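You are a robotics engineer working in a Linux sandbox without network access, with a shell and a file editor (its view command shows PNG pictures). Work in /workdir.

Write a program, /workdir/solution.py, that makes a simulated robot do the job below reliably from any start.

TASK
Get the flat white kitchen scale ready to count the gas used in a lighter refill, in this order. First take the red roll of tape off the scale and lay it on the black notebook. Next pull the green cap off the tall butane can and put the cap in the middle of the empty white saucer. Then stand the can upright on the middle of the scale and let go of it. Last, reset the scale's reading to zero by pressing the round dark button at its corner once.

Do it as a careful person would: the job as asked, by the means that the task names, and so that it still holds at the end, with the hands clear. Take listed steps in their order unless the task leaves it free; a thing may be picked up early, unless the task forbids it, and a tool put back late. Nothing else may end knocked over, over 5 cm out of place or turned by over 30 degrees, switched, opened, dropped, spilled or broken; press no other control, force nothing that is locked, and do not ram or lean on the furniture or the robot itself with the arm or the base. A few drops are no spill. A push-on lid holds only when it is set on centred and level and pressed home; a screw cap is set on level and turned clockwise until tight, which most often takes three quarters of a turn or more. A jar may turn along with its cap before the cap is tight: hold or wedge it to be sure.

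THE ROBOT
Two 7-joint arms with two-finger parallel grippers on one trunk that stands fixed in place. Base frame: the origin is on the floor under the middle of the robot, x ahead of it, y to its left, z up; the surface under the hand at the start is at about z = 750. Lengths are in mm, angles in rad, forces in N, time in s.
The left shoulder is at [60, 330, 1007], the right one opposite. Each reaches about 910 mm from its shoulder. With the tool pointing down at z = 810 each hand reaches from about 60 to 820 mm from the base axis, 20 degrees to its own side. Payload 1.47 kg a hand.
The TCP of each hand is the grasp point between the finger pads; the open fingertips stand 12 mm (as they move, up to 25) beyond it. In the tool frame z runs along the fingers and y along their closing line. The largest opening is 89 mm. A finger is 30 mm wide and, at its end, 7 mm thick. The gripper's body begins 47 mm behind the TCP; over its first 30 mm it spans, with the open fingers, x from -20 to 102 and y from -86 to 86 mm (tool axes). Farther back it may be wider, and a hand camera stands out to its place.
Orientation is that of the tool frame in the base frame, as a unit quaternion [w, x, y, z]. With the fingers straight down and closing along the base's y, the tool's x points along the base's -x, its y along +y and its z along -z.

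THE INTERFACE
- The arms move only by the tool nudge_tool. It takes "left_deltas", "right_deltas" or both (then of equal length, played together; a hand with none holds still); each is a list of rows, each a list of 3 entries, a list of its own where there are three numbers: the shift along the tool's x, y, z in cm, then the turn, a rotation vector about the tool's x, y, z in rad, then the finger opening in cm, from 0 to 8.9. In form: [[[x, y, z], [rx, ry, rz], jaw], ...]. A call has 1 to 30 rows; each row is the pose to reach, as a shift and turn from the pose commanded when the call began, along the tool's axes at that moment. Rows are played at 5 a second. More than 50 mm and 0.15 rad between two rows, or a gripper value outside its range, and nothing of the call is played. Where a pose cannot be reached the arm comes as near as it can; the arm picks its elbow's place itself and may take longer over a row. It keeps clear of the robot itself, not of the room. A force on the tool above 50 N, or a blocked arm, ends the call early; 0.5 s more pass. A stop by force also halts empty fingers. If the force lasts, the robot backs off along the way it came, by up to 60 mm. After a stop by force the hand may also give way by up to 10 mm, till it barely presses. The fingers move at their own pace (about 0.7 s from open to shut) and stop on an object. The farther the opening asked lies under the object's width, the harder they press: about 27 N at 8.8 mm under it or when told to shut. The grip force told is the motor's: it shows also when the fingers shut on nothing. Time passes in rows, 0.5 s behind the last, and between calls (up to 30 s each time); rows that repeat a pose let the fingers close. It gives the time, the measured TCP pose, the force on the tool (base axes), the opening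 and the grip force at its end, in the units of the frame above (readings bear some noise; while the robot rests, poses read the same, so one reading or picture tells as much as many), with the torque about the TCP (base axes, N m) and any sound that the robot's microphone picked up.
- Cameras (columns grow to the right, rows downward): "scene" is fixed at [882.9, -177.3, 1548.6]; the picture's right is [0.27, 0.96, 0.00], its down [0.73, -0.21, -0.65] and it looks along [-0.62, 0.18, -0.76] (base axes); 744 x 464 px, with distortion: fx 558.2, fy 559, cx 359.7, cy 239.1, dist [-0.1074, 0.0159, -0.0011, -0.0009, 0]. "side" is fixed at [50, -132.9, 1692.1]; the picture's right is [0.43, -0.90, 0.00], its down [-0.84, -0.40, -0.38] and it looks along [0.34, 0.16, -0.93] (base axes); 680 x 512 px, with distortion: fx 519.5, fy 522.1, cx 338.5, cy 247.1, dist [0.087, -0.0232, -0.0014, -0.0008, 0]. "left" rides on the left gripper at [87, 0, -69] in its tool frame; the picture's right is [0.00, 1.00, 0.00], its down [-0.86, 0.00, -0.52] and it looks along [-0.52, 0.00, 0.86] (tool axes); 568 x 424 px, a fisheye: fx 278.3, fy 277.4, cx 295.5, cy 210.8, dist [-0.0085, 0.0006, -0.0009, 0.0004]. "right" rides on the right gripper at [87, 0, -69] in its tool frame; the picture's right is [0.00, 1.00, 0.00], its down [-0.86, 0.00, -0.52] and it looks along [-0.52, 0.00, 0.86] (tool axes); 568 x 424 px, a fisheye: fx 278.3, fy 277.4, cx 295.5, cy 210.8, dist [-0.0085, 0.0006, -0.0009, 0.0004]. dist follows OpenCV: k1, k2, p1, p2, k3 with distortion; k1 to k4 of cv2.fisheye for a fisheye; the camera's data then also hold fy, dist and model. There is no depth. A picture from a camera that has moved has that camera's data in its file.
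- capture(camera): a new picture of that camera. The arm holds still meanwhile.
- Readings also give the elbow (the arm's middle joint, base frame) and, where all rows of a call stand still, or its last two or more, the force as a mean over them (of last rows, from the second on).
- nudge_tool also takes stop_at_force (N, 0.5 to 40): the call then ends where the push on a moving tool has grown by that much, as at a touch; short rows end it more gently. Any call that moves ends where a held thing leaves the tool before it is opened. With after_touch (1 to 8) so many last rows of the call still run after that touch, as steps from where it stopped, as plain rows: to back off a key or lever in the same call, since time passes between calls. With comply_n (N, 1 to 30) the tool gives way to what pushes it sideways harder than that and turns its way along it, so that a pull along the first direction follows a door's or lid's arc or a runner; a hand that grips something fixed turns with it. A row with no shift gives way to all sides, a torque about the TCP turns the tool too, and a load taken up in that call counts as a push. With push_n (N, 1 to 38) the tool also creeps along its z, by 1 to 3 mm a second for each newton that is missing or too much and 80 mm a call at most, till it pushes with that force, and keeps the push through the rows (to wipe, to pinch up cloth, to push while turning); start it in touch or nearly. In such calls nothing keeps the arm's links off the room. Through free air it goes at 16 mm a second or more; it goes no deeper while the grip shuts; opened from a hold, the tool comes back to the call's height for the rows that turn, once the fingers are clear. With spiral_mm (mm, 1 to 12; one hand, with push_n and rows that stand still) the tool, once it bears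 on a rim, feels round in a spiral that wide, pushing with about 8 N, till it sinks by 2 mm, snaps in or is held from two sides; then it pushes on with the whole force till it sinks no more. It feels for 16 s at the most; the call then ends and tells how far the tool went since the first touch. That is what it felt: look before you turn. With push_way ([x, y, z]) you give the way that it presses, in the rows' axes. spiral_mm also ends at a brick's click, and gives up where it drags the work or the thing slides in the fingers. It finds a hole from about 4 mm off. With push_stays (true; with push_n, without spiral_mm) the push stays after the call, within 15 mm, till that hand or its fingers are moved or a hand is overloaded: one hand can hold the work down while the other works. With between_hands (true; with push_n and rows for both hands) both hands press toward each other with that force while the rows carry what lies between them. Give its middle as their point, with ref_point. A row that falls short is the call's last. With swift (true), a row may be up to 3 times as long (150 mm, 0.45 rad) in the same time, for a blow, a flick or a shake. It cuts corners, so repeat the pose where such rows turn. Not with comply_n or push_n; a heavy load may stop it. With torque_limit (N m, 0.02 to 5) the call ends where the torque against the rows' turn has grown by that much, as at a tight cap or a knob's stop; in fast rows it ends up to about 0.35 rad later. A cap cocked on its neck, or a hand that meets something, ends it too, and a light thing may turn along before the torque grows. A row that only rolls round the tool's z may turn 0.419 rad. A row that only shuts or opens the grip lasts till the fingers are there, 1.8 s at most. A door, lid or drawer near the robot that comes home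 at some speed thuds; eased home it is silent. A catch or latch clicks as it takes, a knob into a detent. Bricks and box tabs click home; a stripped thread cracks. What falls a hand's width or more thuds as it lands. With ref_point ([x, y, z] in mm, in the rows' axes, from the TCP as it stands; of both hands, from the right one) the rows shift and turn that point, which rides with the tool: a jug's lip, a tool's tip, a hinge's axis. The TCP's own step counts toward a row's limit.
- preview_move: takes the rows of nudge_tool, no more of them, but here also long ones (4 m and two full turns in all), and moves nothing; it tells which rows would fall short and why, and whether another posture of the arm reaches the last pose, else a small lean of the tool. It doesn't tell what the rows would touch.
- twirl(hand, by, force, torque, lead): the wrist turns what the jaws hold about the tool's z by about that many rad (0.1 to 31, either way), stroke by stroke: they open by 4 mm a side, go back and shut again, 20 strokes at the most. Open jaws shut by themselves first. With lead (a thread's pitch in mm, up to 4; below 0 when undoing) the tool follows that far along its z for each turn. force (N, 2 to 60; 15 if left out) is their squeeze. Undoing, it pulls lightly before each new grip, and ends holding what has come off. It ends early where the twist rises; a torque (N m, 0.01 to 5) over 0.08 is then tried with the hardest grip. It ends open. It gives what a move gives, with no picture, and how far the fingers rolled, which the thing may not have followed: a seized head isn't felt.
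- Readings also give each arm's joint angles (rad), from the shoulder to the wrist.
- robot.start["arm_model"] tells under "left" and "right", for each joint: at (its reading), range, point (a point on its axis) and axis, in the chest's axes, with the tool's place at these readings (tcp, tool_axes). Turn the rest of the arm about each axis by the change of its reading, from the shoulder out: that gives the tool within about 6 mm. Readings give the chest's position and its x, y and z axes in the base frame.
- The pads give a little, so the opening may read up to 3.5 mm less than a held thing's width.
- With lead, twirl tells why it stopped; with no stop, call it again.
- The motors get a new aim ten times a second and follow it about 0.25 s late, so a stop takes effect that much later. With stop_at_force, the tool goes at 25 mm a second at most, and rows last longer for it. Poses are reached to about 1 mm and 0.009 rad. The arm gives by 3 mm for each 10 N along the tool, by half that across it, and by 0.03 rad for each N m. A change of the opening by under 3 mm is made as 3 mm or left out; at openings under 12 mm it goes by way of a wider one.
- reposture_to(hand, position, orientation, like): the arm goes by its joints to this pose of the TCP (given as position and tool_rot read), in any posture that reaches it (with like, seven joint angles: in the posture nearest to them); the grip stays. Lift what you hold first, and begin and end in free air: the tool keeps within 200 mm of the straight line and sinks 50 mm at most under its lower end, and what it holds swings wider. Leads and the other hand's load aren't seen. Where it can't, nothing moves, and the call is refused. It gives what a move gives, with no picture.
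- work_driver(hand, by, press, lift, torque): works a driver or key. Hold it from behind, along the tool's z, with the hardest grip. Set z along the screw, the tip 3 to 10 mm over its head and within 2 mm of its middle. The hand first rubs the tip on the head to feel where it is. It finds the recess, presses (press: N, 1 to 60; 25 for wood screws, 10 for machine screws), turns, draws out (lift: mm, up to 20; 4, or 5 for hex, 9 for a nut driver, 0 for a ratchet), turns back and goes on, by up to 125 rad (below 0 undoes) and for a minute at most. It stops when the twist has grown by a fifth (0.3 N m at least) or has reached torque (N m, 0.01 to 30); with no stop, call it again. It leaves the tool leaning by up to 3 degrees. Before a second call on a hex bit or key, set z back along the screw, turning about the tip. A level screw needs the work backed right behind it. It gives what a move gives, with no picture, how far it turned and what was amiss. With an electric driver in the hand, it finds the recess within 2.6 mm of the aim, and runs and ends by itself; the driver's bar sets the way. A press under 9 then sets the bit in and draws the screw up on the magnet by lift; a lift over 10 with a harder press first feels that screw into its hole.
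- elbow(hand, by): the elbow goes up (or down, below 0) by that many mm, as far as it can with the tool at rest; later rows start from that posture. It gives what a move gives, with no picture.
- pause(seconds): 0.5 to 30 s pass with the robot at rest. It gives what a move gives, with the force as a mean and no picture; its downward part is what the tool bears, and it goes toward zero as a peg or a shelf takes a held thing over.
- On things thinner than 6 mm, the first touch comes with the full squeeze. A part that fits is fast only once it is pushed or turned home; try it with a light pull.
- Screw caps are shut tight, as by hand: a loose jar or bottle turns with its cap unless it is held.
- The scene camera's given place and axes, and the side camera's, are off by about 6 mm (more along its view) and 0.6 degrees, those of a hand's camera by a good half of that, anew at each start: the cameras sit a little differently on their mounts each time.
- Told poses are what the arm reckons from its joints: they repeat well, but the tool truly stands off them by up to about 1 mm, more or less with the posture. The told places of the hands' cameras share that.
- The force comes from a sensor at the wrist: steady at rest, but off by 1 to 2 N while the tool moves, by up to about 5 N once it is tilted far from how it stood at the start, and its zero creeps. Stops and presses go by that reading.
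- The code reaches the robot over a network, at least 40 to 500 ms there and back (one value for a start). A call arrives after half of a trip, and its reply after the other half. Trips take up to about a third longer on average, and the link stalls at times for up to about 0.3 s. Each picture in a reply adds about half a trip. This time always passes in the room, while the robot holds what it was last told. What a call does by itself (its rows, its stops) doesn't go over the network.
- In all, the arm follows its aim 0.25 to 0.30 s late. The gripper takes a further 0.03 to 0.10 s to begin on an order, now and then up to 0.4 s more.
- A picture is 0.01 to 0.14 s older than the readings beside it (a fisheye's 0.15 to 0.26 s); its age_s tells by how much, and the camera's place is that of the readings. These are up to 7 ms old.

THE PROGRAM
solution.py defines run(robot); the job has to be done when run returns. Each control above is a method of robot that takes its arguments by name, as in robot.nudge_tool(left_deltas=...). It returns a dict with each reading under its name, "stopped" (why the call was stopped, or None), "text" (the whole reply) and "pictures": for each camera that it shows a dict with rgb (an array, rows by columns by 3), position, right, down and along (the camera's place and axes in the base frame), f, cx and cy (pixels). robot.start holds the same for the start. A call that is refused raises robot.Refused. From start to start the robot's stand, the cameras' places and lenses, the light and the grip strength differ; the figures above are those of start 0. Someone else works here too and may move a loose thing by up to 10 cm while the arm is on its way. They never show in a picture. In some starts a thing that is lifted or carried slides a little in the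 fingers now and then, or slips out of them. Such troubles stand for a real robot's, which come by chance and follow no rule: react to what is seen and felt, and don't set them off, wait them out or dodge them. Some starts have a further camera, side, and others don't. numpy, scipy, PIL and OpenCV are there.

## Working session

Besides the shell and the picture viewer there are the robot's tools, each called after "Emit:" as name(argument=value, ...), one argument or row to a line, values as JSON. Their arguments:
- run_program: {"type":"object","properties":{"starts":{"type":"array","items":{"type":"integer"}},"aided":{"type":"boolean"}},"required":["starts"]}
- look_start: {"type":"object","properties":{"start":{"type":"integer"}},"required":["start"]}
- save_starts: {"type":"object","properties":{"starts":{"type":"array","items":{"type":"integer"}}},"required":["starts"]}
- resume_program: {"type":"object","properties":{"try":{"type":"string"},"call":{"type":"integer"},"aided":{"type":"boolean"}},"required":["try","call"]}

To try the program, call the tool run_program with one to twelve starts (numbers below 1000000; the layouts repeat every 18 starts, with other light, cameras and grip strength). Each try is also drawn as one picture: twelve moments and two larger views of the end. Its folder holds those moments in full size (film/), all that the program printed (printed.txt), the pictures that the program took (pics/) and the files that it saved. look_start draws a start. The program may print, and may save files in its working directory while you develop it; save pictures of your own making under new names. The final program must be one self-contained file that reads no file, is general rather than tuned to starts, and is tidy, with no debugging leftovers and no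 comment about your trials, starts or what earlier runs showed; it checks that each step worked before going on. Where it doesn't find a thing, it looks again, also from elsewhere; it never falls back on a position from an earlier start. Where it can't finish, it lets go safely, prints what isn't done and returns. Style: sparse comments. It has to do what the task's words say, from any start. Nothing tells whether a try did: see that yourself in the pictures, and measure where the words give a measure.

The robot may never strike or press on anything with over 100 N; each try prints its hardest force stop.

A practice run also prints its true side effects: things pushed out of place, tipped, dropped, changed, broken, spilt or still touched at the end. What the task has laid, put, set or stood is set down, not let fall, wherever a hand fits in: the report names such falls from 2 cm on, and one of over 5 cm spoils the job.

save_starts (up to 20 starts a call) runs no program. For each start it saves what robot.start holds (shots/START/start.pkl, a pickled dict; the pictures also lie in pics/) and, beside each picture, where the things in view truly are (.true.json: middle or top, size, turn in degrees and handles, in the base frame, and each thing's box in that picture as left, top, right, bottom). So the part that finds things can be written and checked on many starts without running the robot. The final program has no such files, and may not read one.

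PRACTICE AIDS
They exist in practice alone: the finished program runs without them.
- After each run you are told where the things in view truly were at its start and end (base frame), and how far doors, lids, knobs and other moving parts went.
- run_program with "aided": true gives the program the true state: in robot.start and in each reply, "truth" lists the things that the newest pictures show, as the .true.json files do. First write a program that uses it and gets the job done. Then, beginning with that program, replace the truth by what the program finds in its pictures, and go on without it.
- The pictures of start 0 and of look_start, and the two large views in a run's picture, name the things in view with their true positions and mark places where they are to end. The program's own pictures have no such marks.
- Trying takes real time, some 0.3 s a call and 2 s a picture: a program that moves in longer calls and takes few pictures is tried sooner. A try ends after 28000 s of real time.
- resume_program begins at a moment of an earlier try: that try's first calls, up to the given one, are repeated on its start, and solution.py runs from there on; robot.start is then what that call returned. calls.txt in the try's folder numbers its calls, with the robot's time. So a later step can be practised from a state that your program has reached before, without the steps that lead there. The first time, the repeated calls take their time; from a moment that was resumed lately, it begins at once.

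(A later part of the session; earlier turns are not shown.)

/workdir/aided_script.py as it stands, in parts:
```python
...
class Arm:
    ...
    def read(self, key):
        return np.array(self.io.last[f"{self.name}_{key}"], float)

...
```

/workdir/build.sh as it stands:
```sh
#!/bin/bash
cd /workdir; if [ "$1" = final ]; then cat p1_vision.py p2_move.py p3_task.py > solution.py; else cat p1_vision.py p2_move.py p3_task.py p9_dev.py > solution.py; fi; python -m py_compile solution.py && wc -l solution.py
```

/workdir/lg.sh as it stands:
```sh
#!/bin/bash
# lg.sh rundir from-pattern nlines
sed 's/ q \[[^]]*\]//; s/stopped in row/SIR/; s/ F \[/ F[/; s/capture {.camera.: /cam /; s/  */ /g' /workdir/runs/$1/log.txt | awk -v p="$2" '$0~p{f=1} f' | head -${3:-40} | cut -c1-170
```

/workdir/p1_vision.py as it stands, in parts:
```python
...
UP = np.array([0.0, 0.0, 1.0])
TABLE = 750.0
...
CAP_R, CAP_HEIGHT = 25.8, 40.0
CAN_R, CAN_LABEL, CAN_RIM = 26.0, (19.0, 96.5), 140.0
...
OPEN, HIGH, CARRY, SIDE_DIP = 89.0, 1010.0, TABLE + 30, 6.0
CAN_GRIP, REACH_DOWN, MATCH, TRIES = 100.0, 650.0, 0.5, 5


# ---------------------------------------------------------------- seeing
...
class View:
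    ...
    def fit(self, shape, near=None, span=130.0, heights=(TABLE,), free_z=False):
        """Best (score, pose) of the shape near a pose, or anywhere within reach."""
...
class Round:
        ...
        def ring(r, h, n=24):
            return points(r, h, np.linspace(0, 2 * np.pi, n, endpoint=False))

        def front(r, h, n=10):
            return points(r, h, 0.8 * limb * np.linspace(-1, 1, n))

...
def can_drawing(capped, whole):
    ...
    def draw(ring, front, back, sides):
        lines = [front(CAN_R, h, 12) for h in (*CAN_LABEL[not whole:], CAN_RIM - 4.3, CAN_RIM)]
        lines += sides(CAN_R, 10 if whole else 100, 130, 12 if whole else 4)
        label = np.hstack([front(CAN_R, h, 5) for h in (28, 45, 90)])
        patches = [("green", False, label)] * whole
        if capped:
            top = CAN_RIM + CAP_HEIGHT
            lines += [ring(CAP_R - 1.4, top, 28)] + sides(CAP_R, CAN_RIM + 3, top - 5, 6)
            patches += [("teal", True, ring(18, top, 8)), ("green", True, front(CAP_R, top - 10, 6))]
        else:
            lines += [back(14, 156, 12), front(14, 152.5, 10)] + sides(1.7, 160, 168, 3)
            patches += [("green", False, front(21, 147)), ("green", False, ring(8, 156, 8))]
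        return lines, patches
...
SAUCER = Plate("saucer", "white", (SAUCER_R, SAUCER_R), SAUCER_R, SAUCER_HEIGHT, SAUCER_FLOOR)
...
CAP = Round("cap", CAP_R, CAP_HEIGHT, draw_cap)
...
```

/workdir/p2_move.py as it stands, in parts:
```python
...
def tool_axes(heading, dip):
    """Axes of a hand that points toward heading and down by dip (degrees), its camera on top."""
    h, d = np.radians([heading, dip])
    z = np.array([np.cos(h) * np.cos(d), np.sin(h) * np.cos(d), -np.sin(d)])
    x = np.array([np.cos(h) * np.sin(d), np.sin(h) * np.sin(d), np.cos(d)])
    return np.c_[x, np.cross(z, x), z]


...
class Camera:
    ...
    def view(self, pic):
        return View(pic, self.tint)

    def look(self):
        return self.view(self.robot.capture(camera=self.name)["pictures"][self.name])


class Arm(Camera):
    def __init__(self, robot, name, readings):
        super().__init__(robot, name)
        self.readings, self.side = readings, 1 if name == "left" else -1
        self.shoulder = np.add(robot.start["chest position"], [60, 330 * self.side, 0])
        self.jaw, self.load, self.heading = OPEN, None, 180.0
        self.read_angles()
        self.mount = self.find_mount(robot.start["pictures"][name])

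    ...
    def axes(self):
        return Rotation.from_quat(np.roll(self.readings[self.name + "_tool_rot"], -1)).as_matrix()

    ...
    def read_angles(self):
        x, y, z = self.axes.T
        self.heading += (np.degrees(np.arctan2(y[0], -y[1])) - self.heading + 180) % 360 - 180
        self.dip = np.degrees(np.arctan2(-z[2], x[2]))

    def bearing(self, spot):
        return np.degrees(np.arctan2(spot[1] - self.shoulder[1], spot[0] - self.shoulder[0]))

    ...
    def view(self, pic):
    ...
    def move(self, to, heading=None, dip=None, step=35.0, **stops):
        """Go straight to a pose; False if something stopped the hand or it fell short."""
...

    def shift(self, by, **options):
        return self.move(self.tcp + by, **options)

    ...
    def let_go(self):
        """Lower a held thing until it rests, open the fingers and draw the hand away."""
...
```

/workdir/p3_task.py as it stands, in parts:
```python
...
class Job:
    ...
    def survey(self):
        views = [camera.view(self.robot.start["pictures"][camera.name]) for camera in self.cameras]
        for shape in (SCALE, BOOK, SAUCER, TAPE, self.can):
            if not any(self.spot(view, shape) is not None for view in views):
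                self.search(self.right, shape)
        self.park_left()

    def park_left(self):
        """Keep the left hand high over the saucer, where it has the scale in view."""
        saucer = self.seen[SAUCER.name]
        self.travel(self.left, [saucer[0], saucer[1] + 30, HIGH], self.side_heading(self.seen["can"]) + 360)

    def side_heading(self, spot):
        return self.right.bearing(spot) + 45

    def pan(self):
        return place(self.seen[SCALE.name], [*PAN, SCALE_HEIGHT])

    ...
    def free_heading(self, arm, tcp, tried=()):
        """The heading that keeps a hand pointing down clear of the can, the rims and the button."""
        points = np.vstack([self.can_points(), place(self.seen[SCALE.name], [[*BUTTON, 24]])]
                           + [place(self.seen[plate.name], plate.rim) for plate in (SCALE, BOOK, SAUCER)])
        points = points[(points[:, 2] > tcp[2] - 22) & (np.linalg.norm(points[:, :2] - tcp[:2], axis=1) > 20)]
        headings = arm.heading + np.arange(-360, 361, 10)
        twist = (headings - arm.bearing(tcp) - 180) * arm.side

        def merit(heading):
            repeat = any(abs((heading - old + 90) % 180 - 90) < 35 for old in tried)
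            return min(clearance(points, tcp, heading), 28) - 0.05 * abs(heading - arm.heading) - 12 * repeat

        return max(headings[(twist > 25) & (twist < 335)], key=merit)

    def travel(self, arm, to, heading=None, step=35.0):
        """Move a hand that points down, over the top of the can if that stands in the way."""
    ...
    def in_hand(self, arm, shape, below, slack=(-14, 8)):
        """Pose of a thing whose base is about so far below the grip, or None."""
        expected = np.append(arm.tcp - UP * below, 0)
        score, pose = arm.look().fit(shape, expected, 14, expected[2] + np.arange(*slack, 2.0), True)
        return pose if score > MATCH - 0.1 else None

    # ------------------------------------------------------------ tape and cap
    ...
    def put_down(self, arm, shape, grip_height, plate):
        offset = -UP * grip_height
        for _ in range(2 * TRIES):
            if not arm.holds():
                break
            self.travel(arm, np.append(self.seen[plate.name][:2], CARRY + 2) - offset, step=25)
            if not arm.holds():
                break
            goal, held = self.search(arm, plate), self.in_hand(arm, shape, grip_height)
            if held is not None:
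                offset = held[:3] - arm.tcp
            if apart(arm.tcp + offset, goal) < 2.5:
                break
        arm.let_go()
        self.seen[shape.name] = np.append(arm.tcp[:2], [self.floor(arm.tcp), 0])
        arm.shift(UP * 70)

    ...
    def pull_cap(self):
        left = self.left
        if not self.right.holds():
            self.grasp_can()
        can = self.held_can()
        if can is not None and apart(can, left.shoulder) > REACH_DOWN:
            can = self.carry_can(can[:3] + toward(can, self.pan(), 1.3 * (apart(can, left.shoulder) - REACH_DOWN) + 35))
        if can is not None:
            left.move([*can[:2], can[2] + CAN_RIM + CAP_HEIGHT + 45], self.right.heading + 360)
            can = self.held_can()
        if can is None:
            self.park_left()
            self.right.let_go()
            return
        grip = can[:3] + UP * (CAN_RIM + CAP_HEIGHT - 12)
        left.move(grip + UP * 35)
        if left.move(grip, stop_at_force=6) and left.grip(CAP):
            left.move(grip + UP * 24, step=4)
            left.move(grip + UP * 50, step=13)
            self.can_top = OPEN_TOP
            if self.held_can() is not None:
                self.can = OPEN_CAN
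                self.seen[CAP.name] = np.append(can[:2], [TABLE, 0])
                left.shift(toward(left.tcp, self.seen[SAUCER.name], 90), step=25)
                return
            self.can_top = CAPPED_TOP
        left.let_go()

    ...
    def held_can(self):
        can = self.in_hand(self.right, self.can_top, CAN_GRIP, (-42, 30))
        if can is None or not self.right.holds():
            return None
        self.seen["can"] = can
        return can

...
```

```bash
cd /workdir && python - <<'EOF'
import re
def sub(f, a, b):
    s = open(f).read()
    assert s.count(a) == 1, (f, a, s.count(a))
    open(f, 'w').write(s.replace(a, b))

sub('p1_vision.py', '''            patches += [("teal", True, ring(18, top, 8)), ("green", True, front(CAP_R, top - 10, 6))]
''', '''            patches += [("green", True, front(CAP_R, top - 10, 6))] + [("teal", True, ring(18, top, 8))] * whole
''')
sub('p1_vision.py', '''CAN_GRIP, REACH_DOWN, MATCH, TRIES = 100.0, 650.0, 0.5, 5
''', '''CAN_GRIP, REACH_DOWN, MATCH, TRIES = 100.0, 650.0, 0.5, 5
ELBOW_OUT = [0.7, -0.4, -0.3, 2.1, -0.1, 1.3]
''')

sub('p2_move.py', '''        self.jaw, self.load, self.heading = OPEN, None, 180.0
''', '''        self.jaw, self.load = OPEN, None
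''')
sub('p2_move.py', '''        x, y, z = self.axes.T
        self.heading += (np.degrees(np.arctan2(y[0], -y[1])) - self.heading + 180) % 360 - 180
        self.dip = np.degrees(np.arctan2(-z[2], x[2]))
''', '''        """Take dip and heading from the readings; the heading counts whole turns of the wrist."""
        x, y, z = self.axes.T
        self.dip = np.degrees(np.arctan2(-z[2], x[2]))
        about = self.bearing(self.tcp)
        if self.dip > 80:
            about += self.side * np.degrees(self.readings[self.name + "_joint angles"][6])
        self.heading = about + (np.degrees(np.arctan2(y[0], -y[1])) - about + 180) % 360 - 180
''')
sub('p2_move.py', '''    def shift(self, by, **options):
''', '''    def repose(self, to, heading):
        """Go by the joints to a pose high over the table, pointing down, elbow out."""
        turn = Rotation.from_matrix(tool_axes(heading, 90)).as_quat()
        wrist = self.side * np.radians(heading - self.bearing(to))
        try:
            self.readings.update(self.robot.reposture_to(
                hand=self.name, position=list(to), orientation=list(np.roll(turn, 1)), like=ELBOW_OUT + [wrist]))
            self.read_angles()
        except self.robot.Refused:
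            self.move(to, heading, 90)

    def shift(self, by, **options):
''')

sub('p3_task.py', '''        self.park_left()

    def park_left(self):
        """Keep the left hand high over the saucer, where it has the scale in view."""
        saucer = self.seen[SAUCER.name]
        self.travel(self.left, [saucer[0], saucer[1] + 30, HIGH], self.side_heading(self.seen["can"]) + 360)
''', '''        self.left.repose(self.lookout() + UP * 30, self.side_heading(self.seen["can"]))
        over = self.pan() + [-40, -130, 280]
        self.right.repose(over, self.right.bearing(over) + 135)

    def lookout(self):
        """Where the left hand waits, with the scale and the saucer in view."""
        return np.append(self.pan()[:2] + [0, 280], HIGH)

    def park_left(self):
        self.travel(self.left, self.lookout(), self.side_heading(self.seen["can"]))
''')
sub('p3_task.py', '''        twist = (headings - arm.bearing(tcp) - 180) * arm.side
''', '')
sub('p3_task.py', '''headings[(twist > 25) & (twist < 335)]''', '''headings[np.abs(headings - arm.bearing(tcp)) < 145]''')
sub('p3_task.py', '''        score, pose = arm.look().fit(shape, expected, 14, expected[2] + np.arange(*slack, 2.0), True)
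        return pose if score > MATCH - 0.1 else None
''', '''        heights = np.unique(np.maximum(expected[2] + np.arange(*slack, 2.0), TABLE - 4))
        score, pose = arm.look().fit(shape, expected, 14, heights, True)
        return pose if score > MATCH - 0.08 and pose[2] > TABLE - 9 else None
''')
sub('p3_task.py', '''            self.travel(arm, np.append(self.seen[plate.name][:2], CARRY + 2) - offset, step=25)
''', '''            to = np.append(self.seen[plate.name][:2], CARRY + 2) - offset
            self.travel(arm, to, self.free_heading(arm, to), 25)
''')
sub('p3_task.py', '''        if can is not None:
            left.move([*can[:2], can[2] + CAN_RIM + CAP_HEIGHT + 45], self.right.heading + 360)
            can = self.held_can()
        if can is None:
            self.park_left()
            self.right.let_go()
            return
        grip = can[:3] + UP * (CAN_RIM + CAP_HEIGHT - 12)
        left.move(grip + UP * 35)
        if left.move(grip, stop_at_force=6) and left.grip(CAP):
''', '''        if can is None:
            self.park_left()
            self.right.let_go()
            return
        grip = can[:3] + UP * (CAN_RIM + CAP_HEIGHT - 12)
        left.move(grip + UP * 70, self.right.heading)
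        if left.move(grip + UP * 35) and left.move(grip, stop_at_force=6) and left.grip(CAP):
''')
EOF
./build.sh; ./lg.sh 008_start3 "jaw 40" 45
```

```text
894 solution.py
#32 t=63.6 right 1 rows jaw 40 -> [620. 7.7 853.1] F[ 0.7 -0.1 0.5] w 51.5 28.2 
#33 cam 'right'}
 fit can 0.68 [621. 6.6 751.7] 
#34 t=68.2 left 10 rows jaw 89 -> [620.9 7.7 977.7] F[0.2 0.1 0.2] w 88.8 0.1 
#35 cam 'right'}
 fit can 0.49 [621.1 6.6 751.8] 
#36 t=70.2 left 1 rows jaw 89 -> [620.9 6.1 955.7] F[0.3 0.1 0.4] w 88.8 0.1 
#37 t=73.5 left 2 rows jaw 89 {'stop_at_force': 6} -> [620.5 5.4 917.8] F[ 0.1 -0.1 -0.1] w 88.8 0.0 
#38 t=75.1 left 1 rows jaw 40 -> [620.1 5.3 917.5] F[-2.2 0.4 0.1] w 51.5 27.6 
 TRUE can cap [622.0, 7.0, 938.0] -90.0 2 [917.0, 959.0]
#39 t=77.5 left 7 rows jaw 40 -> [621.4 6.4 944.2] F[ 0.1 -0.1 -0.1] w 51.5 27.6 HEARD: pop
 TRUE can cap [622.0, 7.0, 963.0] -90.0 1 [943.0, 983.0]
#40 t=78.9 left 2 rows jaw 40 -> [621.5 6.1 969.2] F[ 0. 0. -0.3] w 51.5 27.8 
#41 cam 'right'}
 fit can 0.68 [621.3 7.6 751.2] 
 TRUE can cap [563.0, 76.0, 963.0] -90.0 1 [943.0, 983.0]
#42 t=81.7 left 4 rows jaw 40 -> [562.9 75. 969.3] F[ 0.2 -0.3 -0.1] w 51.5 28.2 
== put_down left cap 28.0 saucer
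 TRUE can cap [410.0, 252.0, 804.0] -90.0 2 [784.0, 825.0]
#43 t=85.1 left 12 rows jaw 40 -> [409.8 251.4 810.9] F[ 0. -0.2 -0.1] w 51.5 27.8 
#44 cam 'left'}
 fit saucer 0.69 [409. 249.6 750. ] 
#45 cam 'left'}
 fit cap 0.58 [408.6 251.1 782.4] 
== let_go
 TRUE can cap [410.0, 252.0, 776.0] -90.0 1 [756.0, 796.0]
#46 t=90.0 left 12 rows jaw 40 {'stop_at_force': 4} -> [409.6 251.2 782.4] F[0.1 0.1 0.6] w 51.5 28.0 SIR 11 (left hand): the force on the tool changed by as much as was 
#47 t=91.4 left 1 rows jaw 89 -> [409.6 251.2 782.5] F[0.2 0. 0.1] w 88.8 0.1 
#48 t=92.8 left 2 rows jaw 89 -> [409.7 251.3 842.6] F[0.3 0. 0. ] w 88.8 0.0 
#49 t=94.4 left 3 rows jaw 89 -> [409.8 251.4 912.6] F[ 0.2 0.1 -0.1] w 88.8 0.1 
#50 cam 'left'}
 fit saucer 0.91 [408.4 250.2 750. ] 
#51 cam 'left'}
 fit cap 0.71 [408.1 251.2 752.6] 
 fit cap 0.68 [408.4 252.5 756. ] 
#52 t=97.6 left 3 rows jaw 89 -> [ 408.3 281.1 1010.3] F[0.1 0. 0. ] w 88.8 0.1 
== stand_can
#53 cam 'left'}
 fit scale 0.95 [398.8 0.4 750. ] 
== carry_can [416.8 0.4 768. ]
#54 cam 'right'}
 fit can 0.65 [621.4 7.5 751.1] 
 TRUE butane can [620.0, 8.0, 857.0] -90.0 1 [778.0, 935.0]
#55 t=101.0 right 3 rows jaw 40 -> [620.1 7.6 881.6] F[ 0.6 0.4 -1.1] w 51.5 27.8 
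#56 cam 'right'}
```

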